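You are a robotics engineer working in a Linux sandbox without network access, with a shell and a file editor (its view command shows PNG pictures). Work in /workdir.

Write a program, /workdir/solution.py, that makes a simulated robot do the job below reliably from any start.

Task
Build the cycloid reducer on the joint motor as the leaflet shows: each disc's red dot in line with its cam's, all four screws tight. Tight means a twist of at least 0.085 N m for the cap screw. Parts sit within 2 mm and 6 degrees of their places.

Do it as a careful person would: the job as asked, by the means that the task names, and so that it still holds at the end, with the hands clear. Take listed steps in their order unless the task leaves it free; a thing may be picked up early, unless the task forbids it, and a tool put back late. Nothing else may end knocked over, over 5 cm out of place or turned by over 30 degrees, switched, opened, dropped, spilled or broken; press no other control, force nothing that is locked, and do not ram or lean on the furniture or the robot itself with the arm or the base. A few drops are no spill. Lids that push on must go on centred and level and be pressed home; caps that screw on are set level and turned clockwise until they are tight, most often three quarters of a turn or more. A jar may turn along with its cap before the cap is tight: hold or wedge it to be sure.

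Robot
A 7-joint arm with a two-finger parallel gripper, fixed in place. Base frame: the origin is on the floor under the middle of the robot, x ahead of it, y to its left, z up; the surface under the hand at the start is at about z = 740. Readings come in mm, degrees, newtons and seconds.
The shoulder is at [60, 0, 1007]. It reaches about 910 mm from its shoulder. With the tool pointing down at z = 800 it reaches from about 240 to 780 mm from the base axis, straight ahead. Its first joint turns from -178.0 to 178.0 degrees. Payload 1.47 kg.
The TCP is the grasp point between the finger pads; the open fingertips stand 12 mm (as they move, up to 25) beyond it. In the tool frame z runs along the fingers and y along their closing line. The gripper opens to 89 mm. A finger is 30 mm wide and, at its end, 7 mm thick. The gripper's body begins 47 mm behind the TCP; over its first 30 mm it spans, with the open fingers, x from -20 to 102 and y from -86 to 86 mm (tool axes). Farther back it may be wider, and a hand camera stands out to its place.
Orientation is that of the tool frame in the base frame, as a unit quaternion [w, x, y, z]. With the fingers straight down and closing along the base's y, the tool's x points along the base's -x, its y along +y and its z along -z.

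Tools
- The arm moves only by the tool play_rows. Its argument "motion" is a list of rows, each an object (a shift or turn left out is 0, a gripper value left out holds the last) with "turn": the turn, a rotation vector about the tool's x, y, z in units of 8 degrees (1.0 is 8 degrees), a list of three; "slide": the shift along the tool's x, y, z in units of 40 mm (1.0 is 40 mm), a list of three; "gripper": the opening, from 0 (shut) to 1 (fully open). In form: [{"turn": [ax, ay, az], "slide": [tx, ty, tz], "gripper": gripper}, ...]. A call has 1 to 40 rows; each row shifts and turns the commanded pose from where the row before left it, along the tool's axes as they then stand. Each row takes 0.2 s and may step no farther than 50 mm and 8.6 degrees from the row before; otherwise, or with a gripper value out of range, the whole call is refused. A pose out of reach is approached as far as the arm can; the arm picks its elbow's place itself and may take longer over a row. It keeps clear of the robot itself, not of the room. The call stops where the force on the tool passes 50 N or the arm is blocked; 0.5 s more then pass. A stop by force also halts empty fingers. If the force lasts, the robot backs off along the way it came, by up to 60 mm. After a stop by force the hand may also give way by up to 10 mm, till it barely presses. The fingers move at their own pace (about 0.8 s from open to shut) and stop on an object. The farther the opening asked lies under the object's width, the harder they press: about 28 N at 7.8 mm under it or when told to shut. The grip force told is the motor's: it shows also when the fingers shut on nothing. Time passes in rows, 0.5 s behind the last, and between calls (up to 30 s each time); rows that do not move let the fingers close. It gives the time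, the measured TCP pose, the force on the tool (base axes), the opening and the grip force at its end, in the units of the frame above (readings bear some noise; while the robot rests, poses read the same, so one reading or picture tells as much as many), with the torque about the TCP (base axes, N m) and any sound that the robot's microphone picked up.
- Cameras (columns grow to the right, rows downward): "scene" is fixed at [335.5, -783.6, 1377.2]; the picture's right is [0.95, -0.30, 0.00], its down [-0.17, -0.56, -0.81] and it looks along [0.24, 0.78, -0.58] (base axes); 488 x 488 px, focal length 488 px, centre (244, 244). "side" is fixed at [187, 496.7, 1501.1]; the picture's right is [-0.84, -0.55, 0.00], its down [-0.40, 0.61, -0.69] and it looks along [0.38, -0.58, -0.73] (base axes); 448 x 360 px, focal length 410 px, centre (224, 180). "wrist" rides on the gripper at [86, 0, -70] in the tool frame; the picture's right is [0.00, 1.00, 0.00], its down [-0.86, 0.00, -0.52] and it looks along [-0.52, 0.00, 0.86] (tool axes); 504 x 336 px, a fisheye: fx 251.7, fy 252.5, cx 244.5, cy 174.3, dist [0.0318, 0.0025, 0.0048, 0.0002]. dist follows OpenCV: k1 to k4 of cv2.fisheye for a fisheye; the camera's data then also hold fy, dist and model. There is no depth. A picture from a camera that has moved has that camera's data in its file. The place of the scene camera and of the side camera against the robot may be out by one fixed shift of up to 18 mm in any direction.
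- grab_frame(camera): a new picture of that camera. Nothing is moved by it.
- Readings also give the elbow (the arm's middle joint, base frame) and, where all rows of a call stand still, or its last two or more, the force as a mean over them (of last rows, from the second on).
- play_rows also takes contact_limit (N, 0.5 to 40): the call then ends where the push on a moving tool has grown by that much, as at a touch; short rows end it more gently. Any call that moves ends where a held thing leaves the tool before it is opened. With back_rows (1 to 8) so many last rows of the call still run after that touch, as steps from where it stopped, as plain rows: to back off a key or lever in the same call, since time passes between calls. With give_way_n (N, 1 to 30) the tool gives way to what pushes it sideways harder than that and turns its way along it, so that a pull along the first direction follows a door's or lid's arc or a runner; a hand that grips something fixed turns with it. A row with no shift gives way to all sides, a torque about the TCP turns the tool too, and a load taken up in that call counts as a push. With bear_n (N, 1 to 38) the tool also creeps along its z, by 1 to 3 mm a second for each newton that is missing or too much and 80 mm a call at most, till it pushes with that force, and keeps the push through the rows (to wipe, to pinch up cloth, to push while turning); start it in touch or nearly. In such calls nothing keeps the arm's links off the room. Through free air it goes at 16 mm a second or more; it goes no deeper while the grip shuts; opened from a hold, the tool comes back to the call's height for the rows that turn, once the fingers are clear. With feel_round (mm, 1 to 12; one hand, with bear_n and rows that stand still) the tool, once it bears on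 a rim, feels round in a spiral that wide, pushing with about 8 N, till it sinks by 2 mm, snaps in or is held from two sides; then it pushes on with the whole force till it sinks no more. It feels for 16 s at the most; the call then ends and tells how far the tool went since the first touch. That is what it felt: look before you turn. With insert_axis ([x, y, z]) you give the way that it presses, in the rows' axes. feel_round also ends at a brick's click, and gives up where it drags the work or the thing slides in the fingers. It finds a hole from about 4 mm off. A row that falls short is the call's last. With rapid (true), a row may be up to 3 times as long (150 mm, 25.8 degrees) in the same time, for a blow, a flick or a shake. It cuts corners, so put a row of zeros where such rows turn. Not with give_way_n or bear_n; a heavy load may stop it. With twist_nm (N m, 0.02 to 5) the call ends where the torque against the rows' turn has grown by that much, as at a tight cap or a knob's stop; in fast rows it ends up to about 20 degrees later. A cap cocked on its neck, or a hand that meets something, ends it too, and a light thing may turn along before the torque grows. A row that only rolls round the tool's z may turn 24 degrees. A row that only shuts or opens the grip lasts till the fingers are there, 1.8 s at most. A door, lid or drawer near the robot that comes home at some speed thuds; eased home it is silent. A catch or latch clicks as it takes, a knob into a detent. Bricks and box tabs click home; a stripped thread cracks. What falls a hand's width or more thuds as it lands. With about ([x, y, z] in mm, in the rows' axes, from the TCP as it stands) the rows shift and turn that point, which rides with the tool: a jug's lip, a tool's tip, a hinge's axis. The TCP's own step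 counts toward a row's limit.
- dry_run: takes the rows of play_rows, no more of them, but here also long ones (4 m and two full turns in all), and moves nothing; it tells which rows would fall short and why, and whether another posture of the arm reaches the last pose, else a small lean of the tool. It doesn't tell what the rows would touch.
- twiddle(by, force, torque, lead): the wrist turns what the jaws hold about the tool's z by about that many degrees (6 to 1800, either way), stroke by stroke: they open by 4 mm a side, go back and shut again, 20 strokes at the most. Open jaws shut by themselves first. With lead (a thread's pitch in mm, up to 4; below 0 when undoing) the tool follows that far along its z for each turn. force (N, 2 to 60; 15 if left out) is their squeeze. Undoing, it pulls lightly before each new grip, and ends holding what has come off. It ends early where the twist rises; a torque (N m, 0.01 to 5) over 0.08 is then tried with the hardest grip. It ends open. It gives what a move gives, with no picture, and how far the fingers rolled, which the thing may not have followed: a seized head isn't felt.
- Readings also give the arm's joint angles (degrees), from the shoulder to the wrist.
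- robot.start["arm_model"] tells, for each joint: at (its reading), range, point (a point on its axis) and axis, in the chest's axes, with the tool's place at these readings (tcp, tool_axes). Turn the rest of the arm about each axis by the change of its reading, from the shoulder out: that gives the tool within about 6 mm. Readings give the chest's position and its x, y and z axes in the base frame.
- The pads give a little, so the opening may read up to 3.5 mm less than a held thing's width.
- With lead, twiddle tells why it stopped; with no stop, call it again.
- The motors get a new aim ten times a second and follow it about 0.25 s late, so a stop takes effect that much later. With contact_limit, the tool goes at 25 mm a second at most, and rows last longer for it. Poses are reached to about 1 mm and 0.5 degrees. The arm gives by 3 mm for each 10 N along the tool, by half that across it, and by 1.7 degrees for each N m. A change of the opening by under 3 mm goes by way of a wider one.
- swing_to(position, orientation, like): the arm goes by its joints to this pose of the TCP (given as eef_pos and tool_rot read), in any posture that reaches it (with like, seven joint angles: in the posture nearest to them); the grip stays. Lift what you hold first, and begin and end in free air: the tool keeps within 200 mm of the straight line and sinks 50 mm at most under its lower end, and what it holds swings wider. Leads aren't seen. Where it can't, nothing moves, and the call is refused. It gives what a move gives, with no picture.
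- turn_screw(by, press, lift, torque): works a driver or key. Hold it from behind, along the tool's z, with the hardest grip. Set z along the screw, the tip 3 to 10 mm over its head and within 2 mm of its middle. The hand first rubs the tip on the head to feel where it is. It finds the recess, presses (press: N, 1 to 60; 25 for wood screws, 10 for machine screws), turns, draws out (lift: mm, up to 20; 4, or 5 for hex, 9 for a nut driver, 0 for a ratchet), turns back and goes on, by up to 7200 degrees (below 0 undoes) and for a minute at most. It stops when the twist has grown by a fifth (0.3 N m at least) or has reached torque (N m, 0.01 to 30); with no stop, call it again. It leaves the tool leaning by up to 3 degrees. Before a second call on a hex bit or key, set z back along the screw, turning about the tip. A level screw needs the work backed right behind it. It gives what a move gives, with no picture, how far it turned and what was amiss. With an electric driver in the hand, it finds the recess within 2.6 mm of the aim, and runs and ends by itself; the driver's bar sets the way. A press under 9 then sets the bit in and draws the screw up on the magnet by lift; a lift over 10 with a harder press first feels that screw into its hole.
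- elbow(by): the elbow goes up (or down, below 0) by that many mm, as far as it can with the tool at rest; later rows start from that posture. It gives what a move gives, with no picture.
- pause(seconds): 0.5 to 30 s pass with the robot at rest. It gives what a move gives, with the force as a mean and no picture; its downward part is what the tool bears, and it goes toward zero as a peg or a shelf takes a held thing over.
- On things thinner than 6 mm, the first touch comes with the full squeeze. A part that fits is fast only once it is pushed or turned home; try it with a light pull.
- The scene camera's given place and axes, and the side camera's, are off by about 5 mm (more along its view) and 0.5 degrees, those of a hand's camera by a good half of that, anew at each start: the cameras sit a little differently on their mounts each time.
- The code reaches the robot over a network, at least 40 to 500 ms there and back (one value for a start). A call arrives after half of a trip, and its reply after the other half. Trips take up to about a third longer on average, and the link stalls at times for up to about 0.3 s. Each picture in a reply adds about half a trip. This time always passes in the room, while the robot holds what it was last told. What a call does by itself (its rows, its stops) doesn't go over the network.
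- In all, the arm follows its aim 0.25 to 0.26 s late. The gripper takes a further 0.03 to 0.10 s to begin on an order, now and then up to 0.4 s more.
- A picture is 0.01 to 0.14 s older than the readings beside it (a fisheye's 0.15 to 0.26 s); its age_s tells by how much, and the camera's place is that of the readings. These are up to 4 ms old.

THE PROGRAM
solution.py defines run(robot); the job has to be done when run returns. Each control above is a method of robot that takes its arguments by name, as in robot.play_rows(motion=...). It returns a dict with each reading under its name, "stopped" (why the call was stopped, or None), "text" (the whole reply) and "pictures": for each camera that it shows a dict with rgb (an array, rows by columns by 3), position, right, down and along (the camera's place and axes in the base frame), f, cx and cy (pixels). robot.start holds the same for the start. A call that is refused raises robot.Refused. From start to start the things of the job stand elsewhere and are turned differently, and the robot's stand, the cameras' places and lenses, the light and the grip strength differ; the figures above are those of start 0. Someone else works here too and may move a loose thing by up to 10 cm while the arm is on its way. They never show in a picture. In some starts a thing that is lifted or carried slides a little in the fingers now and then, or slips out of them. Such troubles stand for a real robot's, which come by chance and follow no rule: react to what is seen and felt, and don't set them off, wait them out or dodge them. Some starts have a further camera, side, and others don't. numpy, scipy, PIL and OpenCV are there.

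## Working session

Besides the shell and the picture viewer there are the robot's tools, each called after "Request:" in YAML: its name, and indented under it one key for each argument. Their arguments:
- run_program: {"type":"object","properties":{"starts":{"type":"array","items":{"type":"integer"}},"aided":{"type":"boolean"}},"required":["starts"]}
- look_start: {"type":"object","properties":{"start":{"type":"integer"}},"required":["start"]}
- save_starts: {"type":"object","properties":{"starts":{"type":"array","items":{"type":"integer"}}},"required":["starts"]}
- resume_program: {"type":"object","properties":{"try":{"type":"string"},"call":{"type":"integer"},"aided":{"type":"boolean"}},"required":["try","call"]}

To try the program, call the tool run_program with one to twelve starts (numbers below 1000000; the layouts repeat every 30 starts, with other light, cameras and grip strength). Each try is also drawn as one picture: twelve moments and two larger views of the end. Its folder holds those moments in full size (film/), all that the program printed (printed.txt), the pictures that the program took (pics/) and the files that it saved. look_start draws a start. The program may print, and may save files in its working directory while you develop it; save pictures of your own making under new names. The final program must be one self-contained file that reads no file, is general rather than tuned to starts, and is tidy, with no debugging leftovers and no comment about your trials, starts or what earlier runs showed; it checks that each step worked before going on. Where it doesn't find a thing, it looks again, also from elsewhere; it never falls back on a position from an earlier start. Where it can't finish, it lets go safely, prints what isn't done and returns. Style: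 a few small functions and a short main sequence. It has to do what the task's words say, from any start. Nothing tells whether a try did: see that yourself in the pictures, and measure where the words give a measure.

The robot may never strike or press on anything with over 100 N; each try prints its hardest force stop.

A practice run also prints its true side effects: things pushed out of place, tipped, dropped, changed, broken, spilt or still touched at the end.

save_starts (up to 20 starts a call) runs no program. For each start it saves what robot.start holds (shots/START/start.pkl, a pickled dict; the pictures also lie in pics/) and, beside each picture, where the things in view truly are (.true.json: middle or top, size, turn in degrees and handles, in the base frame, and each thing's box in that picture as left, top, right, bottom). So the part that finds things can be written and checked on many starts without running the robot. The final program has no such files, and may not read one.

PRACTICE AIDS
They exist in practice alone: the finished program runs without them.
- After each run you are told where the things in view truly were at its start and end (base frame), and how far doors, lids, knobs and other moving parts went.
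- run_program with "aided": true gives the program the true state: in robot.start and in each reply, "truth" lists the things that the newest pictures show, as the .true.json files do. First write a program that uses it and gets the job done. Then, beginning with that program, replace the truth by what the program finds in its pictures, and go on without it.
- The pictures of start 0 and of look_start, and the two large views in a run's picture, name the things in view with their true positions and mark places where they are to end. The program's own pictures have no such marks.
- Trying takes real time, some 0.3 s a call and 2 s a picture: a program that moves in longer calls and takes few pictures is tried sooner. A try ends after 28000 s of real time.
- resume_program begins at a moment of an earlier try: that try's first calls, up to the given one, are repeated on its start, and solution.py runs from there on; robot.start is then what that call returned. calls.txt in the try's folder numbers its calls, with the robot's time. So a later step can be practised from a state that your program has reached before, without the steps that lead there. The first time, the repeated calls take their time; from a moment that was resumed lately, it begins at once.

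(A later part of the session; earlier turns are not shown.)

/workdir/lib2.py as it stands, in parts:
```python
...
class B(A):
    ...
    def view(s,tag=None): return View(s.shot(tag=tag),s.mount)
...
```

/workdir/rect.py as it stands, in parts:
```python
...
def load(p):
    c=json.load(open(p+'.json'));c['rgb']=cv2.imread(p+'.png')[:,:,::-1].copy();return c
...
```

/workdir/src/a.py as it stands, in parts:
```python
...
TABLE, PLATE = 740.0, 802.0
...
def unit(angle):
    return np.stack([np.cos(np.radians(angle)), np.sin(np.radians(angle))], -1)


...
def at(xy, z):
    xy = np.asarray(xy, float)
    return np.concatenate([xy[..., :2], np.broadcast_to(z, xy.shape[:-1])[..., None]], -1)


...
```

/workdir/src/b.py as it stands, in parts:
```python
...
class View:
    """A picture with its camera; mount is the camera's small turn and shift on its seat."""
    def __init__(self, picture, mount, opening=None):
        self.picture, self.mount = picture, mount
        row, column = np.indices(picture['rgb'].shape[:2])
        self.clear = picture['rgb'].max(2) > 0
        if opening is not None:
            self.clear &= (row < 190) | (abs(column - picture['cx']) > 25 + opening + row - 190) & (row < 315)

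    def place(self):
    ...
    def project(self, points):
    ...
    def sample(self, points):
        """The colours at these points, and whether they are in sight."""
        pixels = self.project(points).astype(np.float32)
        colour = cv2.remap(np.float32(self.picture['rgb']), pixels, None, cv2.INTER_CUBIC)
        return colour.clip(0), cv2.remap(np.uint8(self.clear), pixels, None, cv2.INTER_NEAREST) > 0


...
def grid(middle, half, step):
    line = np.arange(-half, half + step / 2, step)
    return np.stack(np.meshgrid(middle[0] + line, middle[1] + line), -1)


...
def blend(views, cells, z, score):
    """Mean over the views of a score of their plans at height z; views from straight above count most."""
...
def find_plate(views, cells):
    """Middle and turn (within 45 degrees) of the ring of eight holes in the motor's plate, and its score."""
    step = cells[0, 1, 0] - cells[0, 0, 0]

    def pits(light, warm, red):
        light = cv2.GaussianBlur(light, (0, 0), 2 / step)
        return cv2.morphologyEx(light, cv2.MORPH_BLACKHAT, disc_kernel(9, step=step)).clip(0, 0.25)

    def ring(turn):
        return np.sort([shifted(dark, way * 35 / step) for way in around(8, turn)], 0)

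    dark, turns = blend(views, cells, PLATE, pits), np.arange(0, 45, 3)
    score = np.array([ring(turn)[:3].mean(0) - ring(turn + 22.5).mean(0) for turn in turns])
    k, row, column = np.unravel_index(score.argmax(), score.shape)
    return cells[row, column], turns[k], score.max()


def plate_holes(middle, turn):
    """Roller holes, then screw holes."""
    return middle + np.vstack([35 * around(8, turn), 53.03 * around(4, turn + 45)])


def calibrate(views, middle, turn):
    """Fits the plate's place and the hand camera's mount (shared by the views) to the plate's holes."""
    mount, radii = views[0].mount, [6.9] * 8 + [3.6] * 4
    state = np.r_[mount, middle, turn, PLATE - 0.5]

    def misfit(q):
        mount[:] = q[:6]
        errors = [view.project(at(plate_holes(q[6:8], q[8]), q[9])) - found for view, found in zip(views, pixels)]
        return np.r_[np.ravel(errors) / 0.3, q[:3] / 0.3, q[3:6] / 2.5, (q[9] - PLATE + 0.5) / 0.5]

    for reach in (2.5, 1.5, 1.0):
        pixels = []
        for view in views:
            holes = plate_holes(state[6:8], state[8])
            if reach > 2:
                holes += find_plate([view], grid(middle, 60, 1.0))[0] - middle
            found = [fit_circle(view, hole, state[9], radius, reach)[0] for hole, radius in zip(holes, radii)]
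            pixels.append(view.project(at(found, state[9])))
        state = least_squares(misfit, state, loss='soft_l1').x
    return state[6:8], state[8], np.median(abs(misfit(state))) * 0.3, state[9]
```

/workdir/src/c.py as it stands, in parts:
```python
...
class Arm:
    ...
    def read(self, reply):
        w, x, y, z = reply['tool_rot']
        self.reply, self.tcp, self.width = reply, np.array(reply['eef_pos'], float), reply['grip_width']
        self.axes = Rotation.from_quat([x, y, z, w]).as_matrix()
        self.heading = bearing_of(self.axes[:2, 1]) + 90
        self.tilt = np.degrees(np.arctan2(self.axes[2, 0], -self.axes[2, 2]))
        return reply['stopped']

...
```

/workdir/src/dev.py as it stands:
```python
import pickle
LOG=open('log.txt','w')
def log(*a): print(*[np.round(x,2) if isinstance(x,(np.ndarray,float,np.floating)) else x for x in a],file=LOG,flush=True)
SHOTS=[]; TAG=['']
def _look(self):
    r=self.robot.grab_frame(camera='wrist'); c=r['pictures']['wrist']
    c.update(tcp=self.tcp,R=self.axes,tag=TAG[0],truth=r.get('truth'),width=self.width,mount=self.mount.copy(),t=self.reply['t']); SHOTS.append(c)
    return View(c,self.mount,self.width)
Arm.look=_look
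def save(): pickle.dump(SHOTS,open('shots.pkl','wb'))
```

View /workdir/v/a.png

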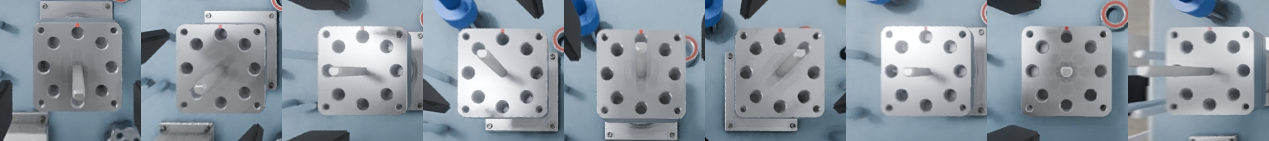

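```bash
cd /workdir; python3 - <<'E'
s=open('src/b.py').read()
s=s.replace("""            self.clear &= (row < 190) | (abs(column - picture['cx']) > 25 + opening + row - 190) & (row < 315)
""","""            aside = abs(column - picture['cx'])
            self.clear &= (row < 190) | (row < 315) & ((aside < 0.9 * opening) | (aside > opening + row - 165))
""")
open('src/b.py','w').write(s)
E
cat > t.py <<'E'
import pickle,time
exec(open('src/a.py').read()+open('src/b.py').read())
S=pickle.load(open('runs/005_start0/shots.pkl','rb'))[:9]; m=np.zeros(6)
V=[View(c['pictures']['wrist'],m,89) for c in S]; t=time.time()
for v in V: print(find_plate([v],grid([600,-70],70,1.)))
M,turn,sc=find_plate(V[6:8],grid([600,-70],70,1.)); print(M,turn,sc,calibrate(V,M,turn),m,time.time()-t)
E
python3 t.py;  sed -i 's/TAG\[0\]=.calib.; C=\[\]/TAG[0]="calib"; C=[]; arm.grip(89)/; s/TAG\[0\]=t\[.name.\]; r=/TAG[0]=t["name"]; arm.width>5 and arm.grip(0); r=/' exp.py; cat src/a.py src/b.py src/c.py src/dev.py exp.py > solution.py
```

```text
(array([606., -74.]), np.int64(42), np.float32(0.12070148))
(array([607., -72.]), np.int64(42), np.float32(0.12687638))
(array([611., -69.]), np.int64(0), np.float32(0.1457826))
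(array([613., -67.]), np.int64(0), np.float32(0.14854735))
(array([606., -64.]), np.int64(0), np.float32(0.14807525))
(array([602., -67.]), np.int64(0), np.float32(0.14645898))
(array([612., -71.]), np.int64(0), np.float32(0.20089307))
(array([605., -70.]), np.int64(0), np.float32(0.2241394))
(array([660., -60.]), np.int64(9), np.float32(0.013644276))
[609. -67.] 42 0.23087914 (array([606.51274487, -69.07654365]), np.float64(39.277510243101865), np.float64(0.7424286561761164), np.float64(789.9202395991673)) [ 0.2248447  -3.20113357  2.85765026  8.57102882 -1.00412468 11.30151041] 5.25009822845459
```

```bash
cd /workdir; python3 - <<'E'
s=open('src/b.py').read()
s=s.replace('''"""Middle and turn (within 45 degrees) of the ring of eight holes in the motor's plate, and its score."""''','''"""Middle of the ring of eight holes in the motor's plate, the way to its red dot, and a score."""''')
s=s.replace("""    return cells[row, column], turns[k], score.max()
""","""    middle, ways = cells[row, column], turns[k] + np.arange(0, 360, 45)
    rim = middle + np.arange(41, 47)[:, None, None] * unit(ways[:, None] + np.arange(-4, 5)).reshape(-1, 2)
    redness = blend(views, rim, PLATE, lambda light, warm, red: red)
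    return middle, ways[redness.max(0).argmax() // 9], score.max()
""")
s=s.replace("""        errors = [view.project(at(plate_holes(q[6:8], q[8]), q[9])) - found for view, found in zip(views, pixels)]
""","""        holes = at(plate_holes(q[6:8], q[8])[:count], q[9])
        errors = [view.project(holes) - found for view, found in zip(views, pixels)]
""")
s=s.replace("for reach in (2.5, 1.5, 1.0):","for count, reach in ((8, 2.5), (12, 1.5), (12, 1.0)):").replace("holes = plate_holes(state[6:8], state[8])\n","holes = plate_holes(state[6:8], state[8])[:count]\n").replace("if reach > 2:","if count == 8:")
open('src/b.py','w').write(s)
E
sed -i 's/\[:9\]/[:8]/' t.py; python3 t.py; cat src/a.py src/b.py src/c.py src/dev.py exp.py > solution.py
```

```text
(array([606., -74.]), np.int64(267), np.float32(0.12070148))
(array([607., -72.]), np.int64(267), np.float32(0.12687638))
(array([611., -69.]), np.int64(270), np.float32(0.1457826))
(array([613., -67.]), np.int64(270), np.float32(0.14854735))
(array([606., -64.]), np.int64(270), np.float32(0.14807525))
(array([602., -67.]), np.int64(270), np.float32(0.14645898))
(array([612., -71.]), np.int64(270), np.float32(0.20089307))
(array([605., -70.]), np.int64(270), np.float32(0.2241394))
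[609. -67.] 267 0.23087914 (array([606.76127741, -69.99093444]), np.float64(270.35515155661705), np.float64(0.22275887852333653), np.float64(800.8770885828675)) [ 0.05656191  0.53439789 -0.15991251 -1.14861927  2.22673635 -1.63358914] 4.170605182647705
```

Request:
run_program:
  starts: [42,43,44,45,46,47,48,49,50,51,52,53]
  aided: true

```text
start 42: the program ran to its end; ended at 210 s after 165 calls; force stops 0; side effects: none; picture: runs/011_start42/film.png
truly, at the start (base frame, mm): brass cam middle [632.0, -167.0, 745.0], turned -76.0 degrees; cycloid disc middle [731.0, -52.0, 745.0], turned -129.0 degrees; black cam middle [783.0, 207.0, 745.0], turned 94.0 degrees; cycloid disc middle [651.0, 257.0, 745.0], turned -83.0 degrees; steel roller middle [615.0, 86.0, 762.0], turned -2.0 degrees; steel roller middle [652.0, 155.0, 762.0], turned -65.0 degrees; steel roller middle [498.0, 252.0, 748.0], turned -167.0 degrees; steel roller middle [672.0, 116.0, 762.0], turned -49.0 degrees; steel roller middle [799.0, -88.0, 762.0], turned 170.0 degrees; steel roller middle [718.0, 112.0, 762.0], turned 62.0 degrees; steel roller middle [465.0, 49.0, 762.0], turned 21.0 degrees; steel roller middle [542.0, 286.0, 762.0], turned 93.0 degrees; output flange middle [565.0, -470.0, 767.0], turned -126.0 degrees; ball bearing middle [459.0, -62.0, 745.0], turned -150.0 degrees; reducer cover middle [715.0, -231.0, 767.0], turned -103.0 degrees; cap screw middle [544.0, -367.0, 772.0], turned -90.0 degrees
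truly, at the end (base frame, mm): brass cam middle [631.0, -169.0, 745.0], turned -76.0 degrees; cycloid disc middle [731.0, -52.0, 745.0], turned -129.0 degrees; black cam middle [783.0, 207.0, 745.0], turned 94.0 degrees; cycloid disc middle [650.0, 258.0, 745.0], turned -82.0 degrees; steel roller middle [615.0, 86.0, 762.0], turned -2.0 degrees; steel roller middle [652.0, 155.0, 762.0], turned -65.0 degrees; steel roller middle [498.0, 252.0, 748.0], turned -167.0 degrees; steel roller middle [672.0, 116.0, 762.0], turned -49.0 degrees; steel roller middle [799.0, -88.0, 762.0], turned 170.0 degrees; steel roller middle [718.0, 112.0, 762.0], turned 62.0 degrees; steel roller middle [464.0, 49.0, 762.0], turned 22.0 degrees; steel roller middle [542.0, 286.0, 762.0], turned 93.0 degrees; output flange middle [564.0, -470.0, 767.0], turned -126.0 degrees; ball bearing middle [459.0, -62.0, 745.0], turned -150.0 degrees; reducer cover middle [715.0, -231.0, 767.0], turned -103.0 degrees; cap screw middle [544.0, -367.0, 772.0], turned -90.0 degrees

start 43: the program ran to its end; ended at 145 s after 125 calls; force stops 0; side effects: none; picture: runs/011_start43/film.png
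truly, at the start (base frame, mm): brass cam middle [405.0, 274.0, 745.0], turned 113.0 degrees; cycloid disc middle [352.0, 734.0, 745.0], turned 51.0 degrees; black cam middle [460.0, 533.0, 745.0], turned -106.0 degrees; cycloid disc middle [246.0, 760.0, 745.0], turned 23.0 degrees; steel roller middle [279.0, 662.0, 762.0], turned -12.0 degrees; steel roller middle [378.0, 580.0, 762.0], turned 15.0 degrees; steel roller middle [239.0, 403.0, 762.0], turned -17.0 degrees; steel roller middle [56.0, 641.0, 762.0], turned 43.0 degrees; steel roller middle [151.0, 485.0, 762.0], turned 70.0 degrees; steel roller middle [283.0, 443.0, 762.0], turned -28.0 degrees; steel roller middle [256.0, 481.0, 762.0], turned -24.0 degrees; steel roller middle [393.0, 358.0, 762.0], turned 5.0 degrees; output flange middle [563.0, 345.0, 767.0], turned 41.0 degrees; ball bearing middle [485.0, 611.0, 745.0], turned 135.0 degrees; reducer cover middle [511.0, 449.0, 767.0], turned -25.0 degrees; cap screw middle [538.0, 231.0, 772.0], turned -45.0 degrees
truly, at the end (base frame, mm): brass cam middle [405.0, 274.0, 745.0], turned 113.0 degrees; cycloid disc middle [352.0, 734.0, 745.0], turned 51.0 degrees; black cam middle [460.0, 533.0, 745.0], turned -106.0 degrees; cycloid disc middle [246.0, 760.0, 745.0], turned 23.0 degrees; steel roller middle [279.0, 662.0, 762.0], turned -12.0 degrees; steel roller middle [378.0, 580.0, 762.0], turned 15.0 degrees; steel roller middle [239.0, 403.0, 762.0], turned -17.0 degrees; steel roller middle [56.0, 640.0, 762.0], turned 42.0 degrees; steel roller middle [151.0, 485.0, 762.0], turned 70.0 degrees; steel roller middle [283.0, 443.0, 762.0], turned -28.0 degrees; steel roller middle [256.0, 481.0, 762.0], turned -24.0 degrees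; steel roller middle [393.0, 358.0, 762.0], turned 5.0 degrees; output flange middle [564.0, 344.0, 767.0], turned 42.0 degrees; ball bearing middle [485.0, 611.0, 745.0], turned 135.0 degrees; reducer cover middle [511.0, 449.0, 767.0], turned -25.0 degrees; cap screw middle [538.0, 231.0, 772.0], turned -45.0 degrees

start 44: the program ran to its end; ended at 122 s after 105 calls; force stops 0; side effects: none; picture: runs/011_start44/film.png
truly, at the start (base frame, mm): brass cam middle [488.0, 412.0, 745.0], turned -93.0 degrees; cycloid disc middle [422.0, 619.0, 745.0], turned 111.0 degrees; black cam middle [564.0, 470.0, 745.0], turned 152.0 degrees; cycloid disc middle [272.0, 776.0, 745.0], turned 143.0 degrees; steel roller middle [544.0, 421.0, 762.0], turned 104.0 degrees; steel roller middle [159.0, 777.0, 762.0], turned -121.0 degrees; steel roller middle [471.0, 258.0, 762.0], turned 38.0 degrees; steel roller middle [358.0, 542.0, 762.0], turned 89.0 degrees; steel roller middle [150.0, 657.0, 746.0], turned 45.0 degrees; steel roller middle [293.0, 586.0, 762.0], turned 154.0 degrees; steel roller middle [445.0, 695.0, 762.0], turned -122.0 degrees; steel roller middle [284.0, 693.0, 762.0], turned -108.0 degrees; output flange middle [643.0, 463.0, 767.0], turned 148.0 degrees; ball bearing middle [529.0, 346.0, 745.0], turned 176.0 degrees; reducer cover middle [370.0, 363.0, 767.0], turned -135.0 degrees; cap screw middle [609.0, 231.0, 772.0], turned -45.0 degrees
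truly, at the end (base frame, mm): brass cam middle [488.0, 412.0, 745.0], turned -93.0 degrees; cycloid disc middle [422.0, 619.0, 745.0], turned 111.0 degrees; black cam middle [564.0, 470.0, 745.0], turned 152.0 degrees; cycloid disc middle [272.0, 776.0, 745.0], turned 143.0 degrees; steel roller middle [544.0, 421.0, 762.0], turned 104.0 degrees; steel roller middle [159.0, 777.0, 762.0], turned -121.0 degrees; steel roller middle [471.0, 259.0, 762.0], turned 39.0 degrees; steel roller middle [358.0, 542.0, 762.0], turned 89.0 degrees; steel roller middle [150.0, 657.0, 746.0], turned 45.0 degrees; steel roller middle [293.0, 586.0, 762.0], turned 154.0 degrees; steel roller middle [445.0, 695.0, 762.0], turned -122.0 degrees; steel roller middle [284.0, 693.0, 762.0], turned -108.0 degrees; output flange middle [643.0, 463.0, 767.0], turned 148.0 degrees; ball bearing middle [529.0, 346.0, 745.0], turned 176.0 degrees; reducer cover middle [370.0, 363.0, 767.0], turned -135.0 degrees; cap screw middle [609.0, 231.0, 772.0], turned -45.0 degrees

start 45: the program ran to its end; ended at 172 s after 125 calls; force stops 0; side effects: none; picture: runs/011_start45/film.png
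truly, at the start (base frame, mm): brass cam middle [462.0, 295.0, 745.0], turned 52.0 degrees; cycloid disc middle [749.0, 135.0, 745.0], turned -136.0 degrees; black cam middle [764.0, -188.0, 745.0], turned -97.0 degrees; cycloid disc middle [641.0, 68.0, 745.0], turned -62.0 degrees; steel roller middle [647.0, 235.0, 762.0], turned -131.0 degrees; steel roller middle [586.0, 306.0, 762.0], turned -125.0 degrees; steel roller middle [408.0, -39.0, 762.0], turned -84.0 degrees; steel roller middle [734.0, 3.0, 762.0], turned -153.0 degrees; steel roller middle [771.0, -14.0, 762.0], turned -54.0 degrees; steel roller middle [647.0, -221.0, 762.0], turned -21.0 degrees; steel roller middle [624.0, 0.0, 762.0], turned 53.0 degrees; steel roller middle [459.0, 57.0, 762.0], turned -39.0 degrees; output flange middle [497.0, -28.0, 767.0], turned 46.0 degrees; ball bearing middle [534.0, -209.0, 745.0], turned 130.0 degrees; reducer cover middle [704.0, -310.0, 767.0], turned -99.0 degrees; cap screw middle [544.0, -367.0, 772.0], turned -90.0 degrees
truly, at the end (base frame, mm): brass cam middle [562.0, 31.0, 745.0], turned -25.0 degrees; cycloid disc middle [749.0, 135.0, 745.0], turned -136.0 degrees; black cam middle [764.0, -188.0, 745.0], turned -97.0 degrees; cycloid disc middle [641.0, 68.0, 745.0], turned -62.0 degrees; steel roller middle [647.0, 235.0, 762.0], turned -131.0 degrees; steel roller middle [586.0, 306.0, 762.0], turned -125.0 degrees; steel roller middle [408.0, -39.0, 762.0], turned -84.0 degrees; steel roller middle [734.0, 3.0, 762.0], turned -153.0 degrees; steel roller middle [771.0, -14.0, 762.0], turned -54.0 degrees; steel roller middle [647.0, -221.0, 762.0], turned -10.0 degrees; steel roller middle [624.0, 0.0, 762.0], turned 53.0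 degrees; steel roller middle [459.0, 57.0, 762.0], turned -39.0 degrees; output flange middle [497.0, -28.0, 767.0], turned 46.0 degrees; ball bearing middle [534.0, -209.0, 745.0], turned 130.0 degrees; reducer cover middle [704.0, -310.0, 767.0], turned -99.0 degrees; cap screw middle [544.0, -367.0, 772.0], turned -90.0 degrees

start 46: the program ran to its end; ended at 135 s after 105 calls; force stops 0; side effects: none; picture: runs/011_start46/film.png
truly, at the start (base frame, mm): brass cam middle [418.0, 193.0, 745.0], turned 116.0 degrees; cycloid disc middle [629.0, 45.0, 745.0], turned 20.0 degrees; black cam middle [656.0, -36.0, 745.0], turned -134.0 degrees; cycloid disc middle [351.0, 427.0, 745.0], turned 100.0 degrees; steel roller middle [672.0, 305.0, 762.0], turned 125.0 degrees; steel roller middle [501.0, 470.0, 762.0], turned 9.0 degrees; steel roller middle [329.0, 495.0, 762.0], turned 10.0 degrees; steel roller middle [369.0, 263.0, 762.0], turned -108.0 degrees; steel roller middle [500.0, 238.0, 762.0], turned 103.0 degrees; steel roller middle [699.0, 48.0, 762.0], turned 41.0 degrees; steel roller middle [657.0, 127.0, 762.0], turned -147.0 degrees; steel roller middle [423.0, 35.0, 762.0], turned -122.0 degrees; output flange middle [379.0, -35.0, 767.0], turned -73.0 degrees; ball bearing middle [384.0, 99.0, 745.0], turned 106.0 degrees; reducer cover middle [573.0, -74.0, 767.0], turned -9.0 degrees; cap screw middle [444.0, -167.0, 772.0], turned -90.0 degrees
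truly, at the end (base frame, mm): brass cam middle [418.0, 193.0, 745.0], turned 116.0 degrees; cycloid disc middle [629.0, 45.0, 745.0], turned 20.0 degrees; black cam middle [656.0, -36.0, 745.0], turned -134.0 degrees; cycloid disc middle [351.0, 427.0, 745.0], turned 100.0 degrees; steel roller middle [673.0, 304.0, 762.0], turned 126.0 degrees; steel roller middle [501.0, 470.0, 762.0], turned 9.0 degrees; steel roller middle [329.0, 495.0, 762.0], turned 10.0 degrees; steel roller middle [369.0, 263.0, 762.0], turned -108.0 degrees; steel roller middle [500.0, 238.0, 762.0], turned 103.0 degrees; steel roller middle [699.0, 48.0, 762.0], turned 41.0 degrees; steel roller middle [657.0, 127.0, 762.0], turned -147.0 degrees; steel roller middle [423.0, 35.0, 762.0], turned -122.0 degrees; output flange middle [379.0, -35.0, 767.0], turned -73.0 degrees; ball bearing middle [384.0, 99.0, 745.0], turned 106.0 degrees; reducer cover middle [573.0, -74.0, 767.0], turned -9.0 degrees; cap screw middle [444.0, -167.0, 772.0], turned -90.0 degrees

start 47: the program ran to its end; ended at 203 s after 165 calls; force stops 0; side effects: none; picture: runs/011_start47/film.png
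truly, at the start (base frame, mm): brass cam middle [569.0, 356.0, 745.0], turned 12.0 degrees; cycloid disc middle [308.0, 251.0, 745.0], turned -108.0 degrees; black cam middle [411.0, 318.0, 745.0], turned -8.0 degrees; cycloid disc middle [313.0, 507.0, 745.0], turned -44.0 degrees; steel roller middle [94.0, 693.0, 762.0], turned 58.0 degrees; steel roller middle [273.0, 543.0, 762.0], turned 96.0 degrees; steel roller middle [24.0, 462.0, 762.0], turned 31.0 degrees; steel roller middle [402.0, 457.0, 762.0], turned 108.0 degrees; steel roller middle [222.0, 357.0, 762.0], turned 15.0 degrees; steel roller middle [455.0, 495.0, 762.0], turned 9.0 degrees; steel roller middle [243.0, 501.0, 762.0], turned -151.0 degrees; steel roller middle [480.0, 433.0, 762.0], turned -72.0 degrees; output flange middle [370.0, 176.0, 767.0], turned 40.0 degrees; ball bearing middle [566.0, 1.0, 745.0], turned -154.0 degrees; reducer cover middle [508.0, 273.0, 767.0], turned -7.0 degrees; cap screw middle [503.0, 125.0, 772.0], turned -45.0 degrees
truly, at the end (base frame, mm): brass cam middle [569.0, 355.0, 745.0], turned 12.0 degrees; cycloid disc middle [309.0, 253.0, 745.0], turned -108.0 degrees; black cam middle [411.0, 318.0, 745.0], turned -8.0 degrees; cycloid disc middle [313.0, 507.0, 745.0], turned -44.0 degrees; steel roller middle [94.0, 693.0, 762.0], turned 58.0 degrees; steel roller middle [273.0, 543.0, 762.0], turned 96.0 degrees; steel roller middle [25.0, 462.0, 762.0], turned 31.0 degrees; steel roller middle [402.0, 457.0, 762.0], turned 108.0 degrees; steel roller middle [222.0, 357.0, 762.0], turned 15.0 degrees; steel roller middle [455.0, 495.0, 762.0], turned 9.0 degrees; steel roller middle [243.0, 501.0, 762.0], turned -151.0 degrees; steel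 roller middle [480.0, 433.0, 762.0], turned -72.0 degrees; output flange middle [370.0, 178.0, 767.0], turned 41.0 degrees; ball bearing middle [566.0, 1.0, 745.0], turned -154.0 degrees; reducer cover middle [508.0, 273.0, 767.0], turned -7.0 degrees; cap screw middle [503.0, 125.0, 772.0], turned -45.0 degrees

start 48: the program ran to its end; ended at 220 s after 165 calls; force stops 0; side effects: none; picture: runs/011_start48/film.png
truly, at the start (base frame, mm): brass cam middle [51.0, 517.0, 745.0], turned 23.0 degrees; cycloid disc middle [527.0, 465.0, 745.0], turned 130.0 degrees; black cam middle [321.0, 496.0, 745.0], turned -141.0 degrees; cycloid disc middle [313.0, 611.0, 745.0], turned -46.0 degrees; steel roller middle [152.0, 396.0, 762.0], turned 146.0 degrees; steel roller middle [269.0, 547.0, 762.0], turned 174.0 degrees; steel roller middle [220.0, 339.0, 762.0], turned -90.0 degrees; steel roller middle [474.0, 269.0, 762.0], turned -99.0 degrees; steel roller middle [309.0, 409.0, 746.0], turned -136.0 degrees; steel roller middle [110.0, 596.0, 762.0], turned 134.0 degrees; steel roller middle [298.0, 311.0, 762.0], turned -88.0 degrees; steel roller middle [275.0, 289.0, 762.0], turned 86.0 degrees; output flange middle [421.0, 142.0, 767.0], turned 65.0 degrees; ball bearing middle [379.0, 232.0, 745.0], turned 70.0 degrees; reducer cover middle [620.0, 304.0, 767.0], turned -74.0 degrees; cap screw middle [573.0, 125.0, 772.0], turned -45.0 degrees
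truly, at the end (base frame, mm): brass cam middle [52.0, 518.0, 745.0], turned 23.0 degrees; cycloid disc middle [526.0, 469.0, 745.0], turned 131.0 degrees; black cam middle [321.0, 496.0, 745.0], turned -141.0 degrees; cycloid disc middle [313.0, 611.0, 745.0], turned -46.0 degrees; steel roller middle [152.0, 396.0, 762.0], turned 146.0 degrees; steel roller middle [269.0, 547.0, 762.0], turned 174.0 degrees; steel roller middle [220.0, 339.0, 762.0], turned -90.0 degrees; steel roller middle [471.0, 270.0, 762.0], turned -99.0 degrees; steel roller middle [309.0, 409.0, 746.0], turned -136.0 degrees; steel roller middle [110.0, 596.0, 762.0], turned 134.0 degrees; steel roller middle [298.0, 311.0, 762.0], turned -88.0 degrees; steel roller middle [275.0, 289.0, 762.0], turned 86.0 degrees; output flange middle [419.0, 142.0, 767.0], turned 66.0 degrees; ball bearing middle [379.0, 232.0, 745.0], turned 70.0 degrees; reducer cover middle [620.0, 304.0, 767.0], turned -74.0 degrees; cap screw middle [573.0, 125.0, 772.0], turned -45.0 degrees

start 49: the program ran to its end; ended at 174 s after 145 calls; force stops 0; side effects: none; picture: runs/011_start49/film.png
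truly, at the start (base frame, mm): brass cam middle [614.0, -220.0, 745.0], turned 94.0 degrees; cycloid disc middle [568.0, -18.0, 745.0], turned 144.0 degrees; black cam middle [867.0, -56.0, 745.0], turned 41.0 degrees; cycloid disc middle [490.0, 184.0, 745.0], turned 7.0 degrees; steel roller middle [864.0, 118.0, 762.0], turned -55.0 degrees; steel roller middle [768.0, 37.0, 762.0], turned 48.0 degrees; steel roller middle [610.0, -178.0, 762.0], turned 84.0 degrees; steel roller middle [767.0, -102.0, 762.0], turned -145.0 degrees; steel roller middle [560.0, 277.0, 762.0], turned 35.0 degrees; steel roller middle [809.0, -27.0, 762.0], turned 130.0 degrees; steel roller middle [735.0, 91.0, 762.0], turned -105.0 degrees; steel roller middle [577.0, -112.0, 762.0], turned -33.0 degrees; output flange middle [509.0, -181.0, 767.0], turned 143.0 degrees; ball bearing middle [482.0, -14.0, 745.0], turned -153.0 degrees; reducer cover middle [785.0, -180.0, 767.0], turned -169.0 degrees; cap screw middle [594.0, -367.0, 772.0], turned -90.0 degrees
truly, at the end (base frame, mm): brass cam middle [614.0, -220.0, 745.0], turned 94.0 degrees; cycloid disc middle [568.0, -18.0, 745.0], turned 144.0 degrees; black cam middle [867.0, -56.0, 745.0], turned 41.0 degrees; cycloid disc middle [488.0, 183.0, 745.0], turned 7.0 degrees; steel roller middle [864.0, 118.0, 762.0], turned -55.0 degrees; steel roller middle [768.0, 37.0, 762.0], turned 48.0 degrees; steel roller middle [610.0, -178.0, 762.0], turned 84.0 degrees; steel roller middle [767.0, -102.0, 762.0], turned -145.0 degrees; steel roller middle [562.0, 276.0, 762.0], turned 36.0 degrees; steel roller middle [809.0, -27.0, 762.0], turned 130.0 degrees; steel roller middle [735.0, 91.0, 762.0], turned -105.0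 degrees; steel roller middle [577.0, -112.0, 762.0], turned -33.0 degrees; output flange middle [508.0, -178.0, 767.0], turned 143.0 degrees; ball bearing middle [482.0, -14.0, 745.0], turned -153.0 degrees; reducer cover middle [785.0, -180.0, 767.0], turned -169.0 degrees; cap screw middle [594.0, -367.0, 772.0], turned -90.0 degrees

start 50: the program ran to its end; ended at 159 s after 125 calls; force stops 0; side effects: none; picture: runs/011_start50/film.png
truly, at the start (base frame, mm): brass cam middle [748.0, -162.0, 745.0], turned -58.0 degrees; cycloid disc middle [814.0, -87.0, 745.0], turned 176.0 degrees; black cam middle [790.0, 329.0, 745.0], turned 19.0 degrees; cycloid disc middle [485.0, 120.0, 745.0], turned 80.0 degrees; steel roller middle [606.0, 296.0, 762.0], turned -3.0 degrees; steel roller middle [677.0, 55.0, 762.0], turned 38.0 degrees; steel roller middle [848.0, 112.0, 762.0], turned 92.0 degrees; steel roller middle [757.0, 41.0, 762.0], turned -26.0 degrees; steel roller middle [692.0, 223.0, 762.0], turned 37.0 degrees; steel roller middle [705.0, 112.0, 762.0], turned 144.0 degrees; steel roller middle [805.0, -7.0, 762.0], turned -143.0 degrees; steel roller middle [756.0, -39.0, 762.0], turned -168.0 degrees; output flange middle [673.0, -183.0, 767.0], turned -102.0 degrees; ball bearing middle [799.0, -237.0, 745.0], turned 48.0 degrees; reducer cover middle [529.0, -78.0, 767.0], turned 88.0 degrees; cap screw middle [594.0, -367.0, 772.0], turned -90.0 degrees
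truly, at the end (base frame, mm): brass cam middle [748.0, -162.0, 745.0], turned -58.0 degrees; cycloid disc middle [814.0, -87.0, 745.0], turned 176.0 degrees; black cam middle [790.0, 329.0, 745.0], turned 19.0 degrees; cycloid disc middle [487.0, 119.0, 745.0], turned 79.0 degrees; steel roller middle [607.0, 295.0, 762.0], turned -3.0 degrees; steel roller middle [677.0, 55.0, 762.0], turned 38.0 degrees; steel roller middle [848.0, 112.0, 762.0], turned 92.0 degrees; steel roller middle [757.0, 41.0, 762.0], turned -26.0 degrees; steel roller middle [692.0, 223.0, 762.0], turned 37.0 degrees; steel roller middle [705.0, 112.0, 762.0], turned 144.0 degrees; steel roller middle [805.0, -7.0, 762.0], turned -143.0 degrees; steel roller middle [756.0, -39.0, 762.0], turned -168.0 degrees; output flange middle [673.0, -183.0, 767.0], turned -102.0 degrees; ball bearing middle [799.0, -237.0, 745.0], turned 48.0 degrees; reducer cover middle [529.0, -78.0, 767.0], turned 88.0 degrees; cap screw middle [594.0, -367.0, 772.0], turned -90.0 degrees

start 51: the program ran to its end; ended at 185 s after 125 calls; force stops 0; side effects: none; picture: runs/011_start51/film.png
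truly, at the start (base frame, mm): brass cam middle [515.0, 581.0, 745.0], turned 141.0 degrees; cycloid disc middle [346.0, 710.0, 745.0], turned -157.0 degrees; black cam middle [245.0, 375.0, 745.0], turned 31.0 degrees; cycloid disc middle [191.0, 729.0, 745.0], turned 43.0 degrees; steel roller middle [271.0, 620.0, 762.0], turned -7.0 degrees; steel roller middle [455.0, 566.0, 762.0], turned -171.0 degrees; steel roller middle [252.0, 558.0, 762.0], turned 161.0 degrees; steel roller middle [310.0, 568.0, 762.0], turned -38.0 degrees; steel roller middle [520.0, 492.0, 762.0], turned 151.0 degrees; steel roller middle [540.0, 393.0, 762.0], turned -134.0 degrees; steel roller middle [349.0, 487.0, 762.0], turned -157.0 degrees; steel roller middle [473.0, 501.0, 762.0], turned 121.0 degrees; output flange middle [594.0, 460.0, 767.0], turned 167.0 degrees; ball bearing middle [344.0, 326.0, 745.0], turned -120.0 degrees; reducer cover middle [676.0, 331.0, 767.0], turned 106.0 degrees; cap screw middle [609.0, 161.0, 772.0], turned -45.0 degrees
truly, at the end (base frame, mm): brass cam middle [515.0, 581.0, 745.0], turned 141.0 degrees; cycloid disc middle [346.0, 710.0, 745.0], turned -157.0 degrees; black cam middle [273.0, 331.0, 745.0], turned 30.0 degrees; cycloid disc middle [191.0, 729.0, 745.0], turned 43.0 degrees; steel roller middle [271.0, 620.0, 762.0], turned -7.0 degrees; steel roller middle [455.0, 566.0, 762.0], turned -171.0 degrees; steel roller middle [252.0, 558.0, 762.0], turned 161.0 degrees; steel roller middle [310.0, 568.0, 762.0], turned -38.0 degrees; steel roller middle [520.0, 492.0, 762.0], turned 151.0 degrees; steel roller middle [540.0, 393.0, 762.0], turned -134.0 degrees; steel roller middle [347.0, 488.0, 762.0], turned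 -154.0 degrees; steel roller middle [473.0, 501.0, 762.0], turned 121.0 degrees; output flange middle [594.0, 460.0, 767.0], turned 167.0 degrees; ball bearing middle [344.0, 326.0, 745.0], turned -120.0 degrees; reducer cover middle [676.0, 331.0, 767.0], turned 106.0 degrees; cap screw middle [609.0, 161.0, 772.0], turned -45.0 degrees

start 52: the program ran to its end; ended at 129 s after 105 calls; force stops 0; side effects: none; picture: runs/011_start52/film.png
truly, at the start (base frame, mm): brass cam middle [476.0, 400.0, 745.0], turned 32.0 degrees; cycloid disc middle [253.0, 602.0, 745.0], turned -124.0 degrees; black cam middle [297.0, 542.0, 745.0], turned 123.0 degrees; cycloid disc middle [-31.0, 523.0, 745.0], turned -131.0 degrees; steel roller middle [257.0, 738.0, 762.0], turned 155.0 degrees; steel roller middle [241.0, 315.0, 762.0], turned -119.0 degrees; steel roller middle [325.0, 571.0, 762.0], turned 38.0 degrees; steel roller middle [184.0, 337.0, 762.0], turned 11.0 degrees; steel roller middle [275.0, 274.0, 762.0], turned 36.0 degrees; steel roller middle [393.0, 600.0, 762.0], turned 32.0 degrees; steel roller middle [428.0, 433.0, 762.0], turned 135.0 degrees; steel roller middle [138.0, 357.0, 762.0], turned -71.0 degrees; output flange middle [401.0, 511.0, 767.0], turned -180.0 degrees; ball bearing middle [350.0, 228.0, 745.0], turned 79.0 degrees; reducer cover middle [507.0, 273.0, 767.0], turned -63.0 degrees; cap screw middle [503.0, 125.0, 772.0], turned -45.0 degrees
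truly, at the end (base frame, mm): brass cam middle [476.0, 400.0, 745.0], turned 32.0 degrees; cycloid disc middle [253.0, 602.0, 745.0], turned -124.0 degrees; black cam middle [297.0, 542.0, 745.0], turned 123.0 degrees; cycloid disc middle [-30.0, 525.0, 745.0], turned -131.0 degrees; steel roller middle [257.0, 738.0, 762.0], turned 155.0 degrees; steel roller middle [241.0, 315.0, 762.0], turned -119.0 degrees; steel roller middle [325.0, 571.0, 762.0], turned 38.0 degrees; steel roller middle [184.0, 337.0, 762.0], turned 11.0 degrees; steel roller middle [275.0, 274.0, 762.0], turned 36.0 degrees; steel roller middle [393.0, 600.0, 762.0], turned 32.0 degrees; steel roller middle [428.0, 433.0, 762.0], turned 135.0 degrees; steel roller middle [138.0, 357.0, 762.0], turned -71.0 degrees; output flange middle [401.0, 511.0, 767.0], turned -180.0 degrees; ball bearing middle [350.0, 228.0, 745.0], turned 79.0 degrees; reducer cover middle [507.0, 273.0, 767.0], turned -63.0 degrees; cap screw middle [503.0, 125.0, 772.0], turned -45.0 degrees

start 53: the program ran to its end; ended at 177 s after 125 calls; force stops 0; side effects: none; picture: runs/011_start53/film.png
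truly, at the start (base frame, mm): brass cam middle [172.0, 778.0, 745.0], turned -36.0 degrees; cycloid disc middle [426.0, 513.0, 745.0], turned -134.0 degrees; black cam middle [388.0, 652.0, 745.0], turned -105.0 degrees; cycloid disc middle [215.0, 644.0, 745.0], turned 70.0 degrees; steel roller middle [281.0, 680.0, 762.0], turned 57.0 degrees; steel roller middle [83.0, 457.0, 762.0], turned 101.0 degrees; steel roller middle [96.0, 667.0, 762.0], turned 152.0 degrees; steel roller middle [523.0, 539.0, 762.0], turned 129.0 degrees; steel roller middle [249.0, 403.0, 762.0], turned 129.0 degrees; steel roller middle [336.0, 202.0, 762.0], turned -68.0 degrees; steel roller middle [409.0, 609.0, 762.0], turned 46.0 degrees; steel roller middle [456.0, 328.0, 762.0], turned 121.0 degrees; output flange middle [150.0, 396.0, 767.0], turned -6.0 degrees; ball bearing middle [285.0, 586.0, 745.0], turned 21.0 degrees; reducer cover middle [548.0, 311.0, 767.0], turned -37.0 degrees; cap screw middle [538.0, 161.0, 772.0], turned -45.0 degrees
truly, at the end (base frame, mm): brass cam middle [172.0, 778.0, 745.0], turned -36.0 degrees; cycloid disc middle [426.0, 511.0, 745.0], turned -134.0 degrees; black cam middle [388.0, 652.0, 745.0], turned -105.0 degrees; cycloid disc middle [215.0, 644.0, 745.0], turned 70.0 degrees; steel roller middle [281.0, 680.0, 762.0], turned 57.0 degrees; steel roller middle [83.0, 457.0, 762.0], turned 101.0 degrees; steel roller middle [96.0, 667.0, 762.0], turned 152.0 degrees; steel roller middle [523.0, 539.0, 762.0], turned 129.0 degrees; steel roller middle [249.0, 403.0, 762.0], turned 129.0 degrees; steel roller middle [337.0, 202.0, 746.0], turned -143.0 degrees; steel roller middle [409.0, 609.0, 762.0], turned 46.0 degrees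; steel roller middle [456.0, 328.0, 762.0], turned 121.0 degrees; output flange middle [150.0, 396.0, 767.0], turned -6.0 degrees; ball bearing middle [285.0, 586.0, 745.0], turned 21.0 degrees; reducer cover middle [548.0, 311.0, 767.0], turned -37.0 degrees; cap screw middle [538.0, 161.0, 772.0], turned -45.0 degrees
```

```bash
cd /workdir; grep -h calib runs/011_start*/log.txt | tr -s ' '; for s in 45 51 53; do echo $s; grep -E "held|blocked" runs/011_start$s/log.txt | cut -c1-200; done; echo; grep -h -m14 "" runs/011_start49/log.txt | cut -c1-170
```

```text
calib [607.32 -70.31] 270.18 0.19 800.93 [ 0.37 0.43 -0.26 -3.25 2.54 3.17]
calib [372.86 486.24] 314.1 0.18 799.67 [-0.22 0.25 0.84 -1.54 0.08 6.53]
calib [443.06 485.5 ] 315.44 0.2 801.21 [-0. 0.45 -0.02 -2.79 0.54 0.6 ]
calib [607.23 -70.09] 270.38 0.17 801.52 [ 0.15 0.45 -0.34 -4.57 -2.67 -8.12]
calib [507.04 130.07] 270.28 0.18 800.35 [-0.18 0.42 -0.33 -2.86 0.96 -0.95]
calib [337.18 380.33] 315.07 0.19 801.79 [ 0.42 0.25 0.23 -2.15 4.45 -0.18]
calib [407.81 380.17] 314.9 0.2 800.09 [-0.14 0.59 0.19 3.46 -2.2 2.17]
calib [656.95 -70.39] 268.82 0.28 800.84 [-0.37 -0.25 1.1 2.84 -1.01 -1.47]
calib [657.12 -69.97] 270.28 0.21 801.52 [ 0.33 0.35 -0.16 1.21 3.03 -6.49]
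calib [443.09 414.93] 315.26 0.15 801.42 [ 0.34 0.59 -0.23 1.38 -1.65 -4.26]
calib [337.5 379.67] 315.33 0.21 800.16 [-0.28 0.48 -0.02 0.66 -1.44 2.39]
calib [372.37 415.06] 315.36 0.16 800.94 [ 0.22 0.61 0.18 3.9 -0.65 1.98]
45
held roller 119.0 11.8 [ 0.3  0.2 35.5] 1 1 None
held roller 120.9 11.8 [ 0.6 -0.1 36.1] 1 1 None
held roller 124.0 11.8 [ 1.  0. 35.] 9 1 None
held roller 126.8 11.6 [ 0.4  0.2 36.9] 10 1 None
held roller 129.9 11.6 [-0.5  0.1 36.6] 10 1 None
held roller 132.7 11.6 [ 0.8 -0.5 36.7] 10 1 None
held cam 150.9 20.2 [-0.8 -0.3 22.3] 16 0 None
held cam 152.8 20.2 [-0.2 -0.  21.9] 16 0 None
held cam 155.8 20.2 [ 0.2  0.1 22.4] 16 0 None
held cam 158.8 20.2 [ 0.1  0.6 21.9] 16 0 None
held cam 161.7 20.2 [-0.1 -0.2 22. ] 16 0 None
held cam 164.5 0.0 [ 53.5  97.7 180.5] -15 0 stopped in row 10: the held thing left the tool; the commanded pose is now the measured one
51
held roller 128.9 12.2 [-0.4 -0.1 31.7] 144 0 None
held roller 131.0 12.2 [-1.   0.1 31.2] 144 1 None
held roller 133.9 12.2 [-0.4  0.3 31.3] 143 0 None
held roller 137.3 12.2 [-0.8 -0.1 31.7] 143 0 None
held roller 140.4 12.2 [-0.9  0.3 32.1] 143 1 None
held roller 143.9 12.2 [-1.3  0.2 31.5] 144 1 None
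held cam 160.2 0.0 [-27.3  44.5  21.9] -34 0 None
held cam 162.5 0.0 [-25.   43.1 176.1] -34 0 None
held cam 165.9 0.0 [ -31.  -180.4  183.5] -78 0 None
held cam 169.4 0.0 [ -8.6 140.1 186.5] -15 0 None
held cam 172.5 0.0 [-141.6  113.8  184.6] 42 0 None
held cam 176.2 0.0 [-26.9  44.8 176. ] -34 0 None
53
held roller 127.2 12.1 [ 0.3 -0.4 33.7] -104 1 None
held roller 129.2 0.0 [  1.2   0.5 173. ] -179 90 None
held roller 130.6 0.0 [  1.4   1.9 172.6] -179 90 stopped in row 1: the held thing left the tool; the commanded pose is now the measured one
held roller 133.7 0.0 [-12.8 -32.5 168.4] 48 0 None
held roller 136.7 0.0 [-115.8   25.6  166.4] 135 0 None
held roller 139.3 0.0 [ -1.3  -1.5 176.1] -179 90 None
held disc 155.5 59.4 [-1.   1.2 19.1] 167 0 None
held disc 157.8 59.4 [-1.6  1.4 18.7] 167 0 None
held disc 160.8 59.4 [-1.4  1.3 18.5] 167 1 None
held disc 164.1 59.4 [-1.8  1.5 19.1] 167 0 None
held disc 167.1 59.4 [-2.3  1.4 18.5] 167 0 None
held disc 170.3 59.4 [-2.2  1.3 18.5] 167 0 None

way -3.0
[25.0, -14.9, -1.0, 122.1, -0.3, 73.1, 0.3]
[45.8, 14.1, -0.7, 117.1, -0.3, 19.0, 0.6] 36.3
plate [659.29 -67.21] 270 0.23
[596.3 -59.3 955.3] [17.0, 4.4, -23.8, 119.0, 2.9, 42.0, -1.7] None
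[595.2 -61.9 877.8] [20.5, 11.8, -27.3, 124.7, 10.1, 29.9, -7.8] None
[ 632.7 -117.7  881.1] [-1.0, 26.6, -14.6, 96.9, 13.7, 57.1, -85.0] None
[ 698.  -108.4  889.7] [-8.4, 39.3, -1.9, 74.1, 1.4, 66.7, -144.1] None
[629.  -64.  885.4] [18.1, 26.7, -28.9, 98.8, 14.7, 58.2, -9.2] None
[645.4  -9.4 883.8] [34.9, 32.5, -41.8, 96.3, 19.0, 58.6, 64.4] None
[706.4 -35.9 889.9] [25.8, 48.2, -46.7, 72.7, 34.9, 73.0, 125.6] None
[658.29 -68.21] 270 0.24
calib [656.95 -70.39] 268.82 0.28 800.84 [-0.37 -0.25  1.1   2.84 -1.01 -1.47]
cap screw 647.95 [ 545.5 -335.4  890. ] [-2.4, 19.1, -33.3, 116.7, 20.4, 28.0, -14.5] None
```

```bash
cd /workdir; cat > dv.py <<'E'
import pickle,time,glob,sys
exec(open('src/a.py').read()+open('src/b.py').read())
np.set_printoptions(precision=2,suppress=True,linewidth=170)
def load(run):
    S=pickle.load(open(glob.glob(f'runs/{run}/shots.pkl')[-1],'rb')); m=S[-1]['mount'].copy()
    return S,m
def views(S,m,tag): return [View(c,m,c['width']) for c in S if c['tag']==tag]
def out(rows,name='a'):
    w=max(sum(i.shape[1] for i in r) for r in rows)
    R=[]
    for r in rows:
        h=max(i.shape[0] for i in r); im=np.hstack([np.pad(i if i.ndim==3 else np.dstack([i]*3),((0,h-i.shape[0]),(0,0),(0,0))) for i in r]); R.append(np.pad(im,((0,0),(0,w-im.shape[1]),(0,0))))
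    cv2.imwrite(f'v/{name}.png',np.vstack(R)[:,:,::-1].clip(0,255).astype(np.uint8))
def plan(v,c,z,half,res): return np.ascontiguousarray(v.sample(at(grid(c,half,res),z))[0])
def motor(run):
    l=[x for x in open(glob.glob(f'runs/{run}/log.txt')[-1]) if x.startswith('calib')][0].replace('[',' ').replace(']',' ').split()
    return np.array(l[1:3],float),float(l[3])
E
cat > t.py <<'E'
from dv import *
rows=[]
for s in (49,43,45):
    S,m=load(f'011_start{s}'); M,turn=motor(f'011_start{s}'); V=views(S,m,'calib')
    rows.append([plan(V[i],M+[22,22],801.5,28,.15) for i in (1,2,4,6)])
out(rows)
E
python3 t.py
```

```text
(no output)
```

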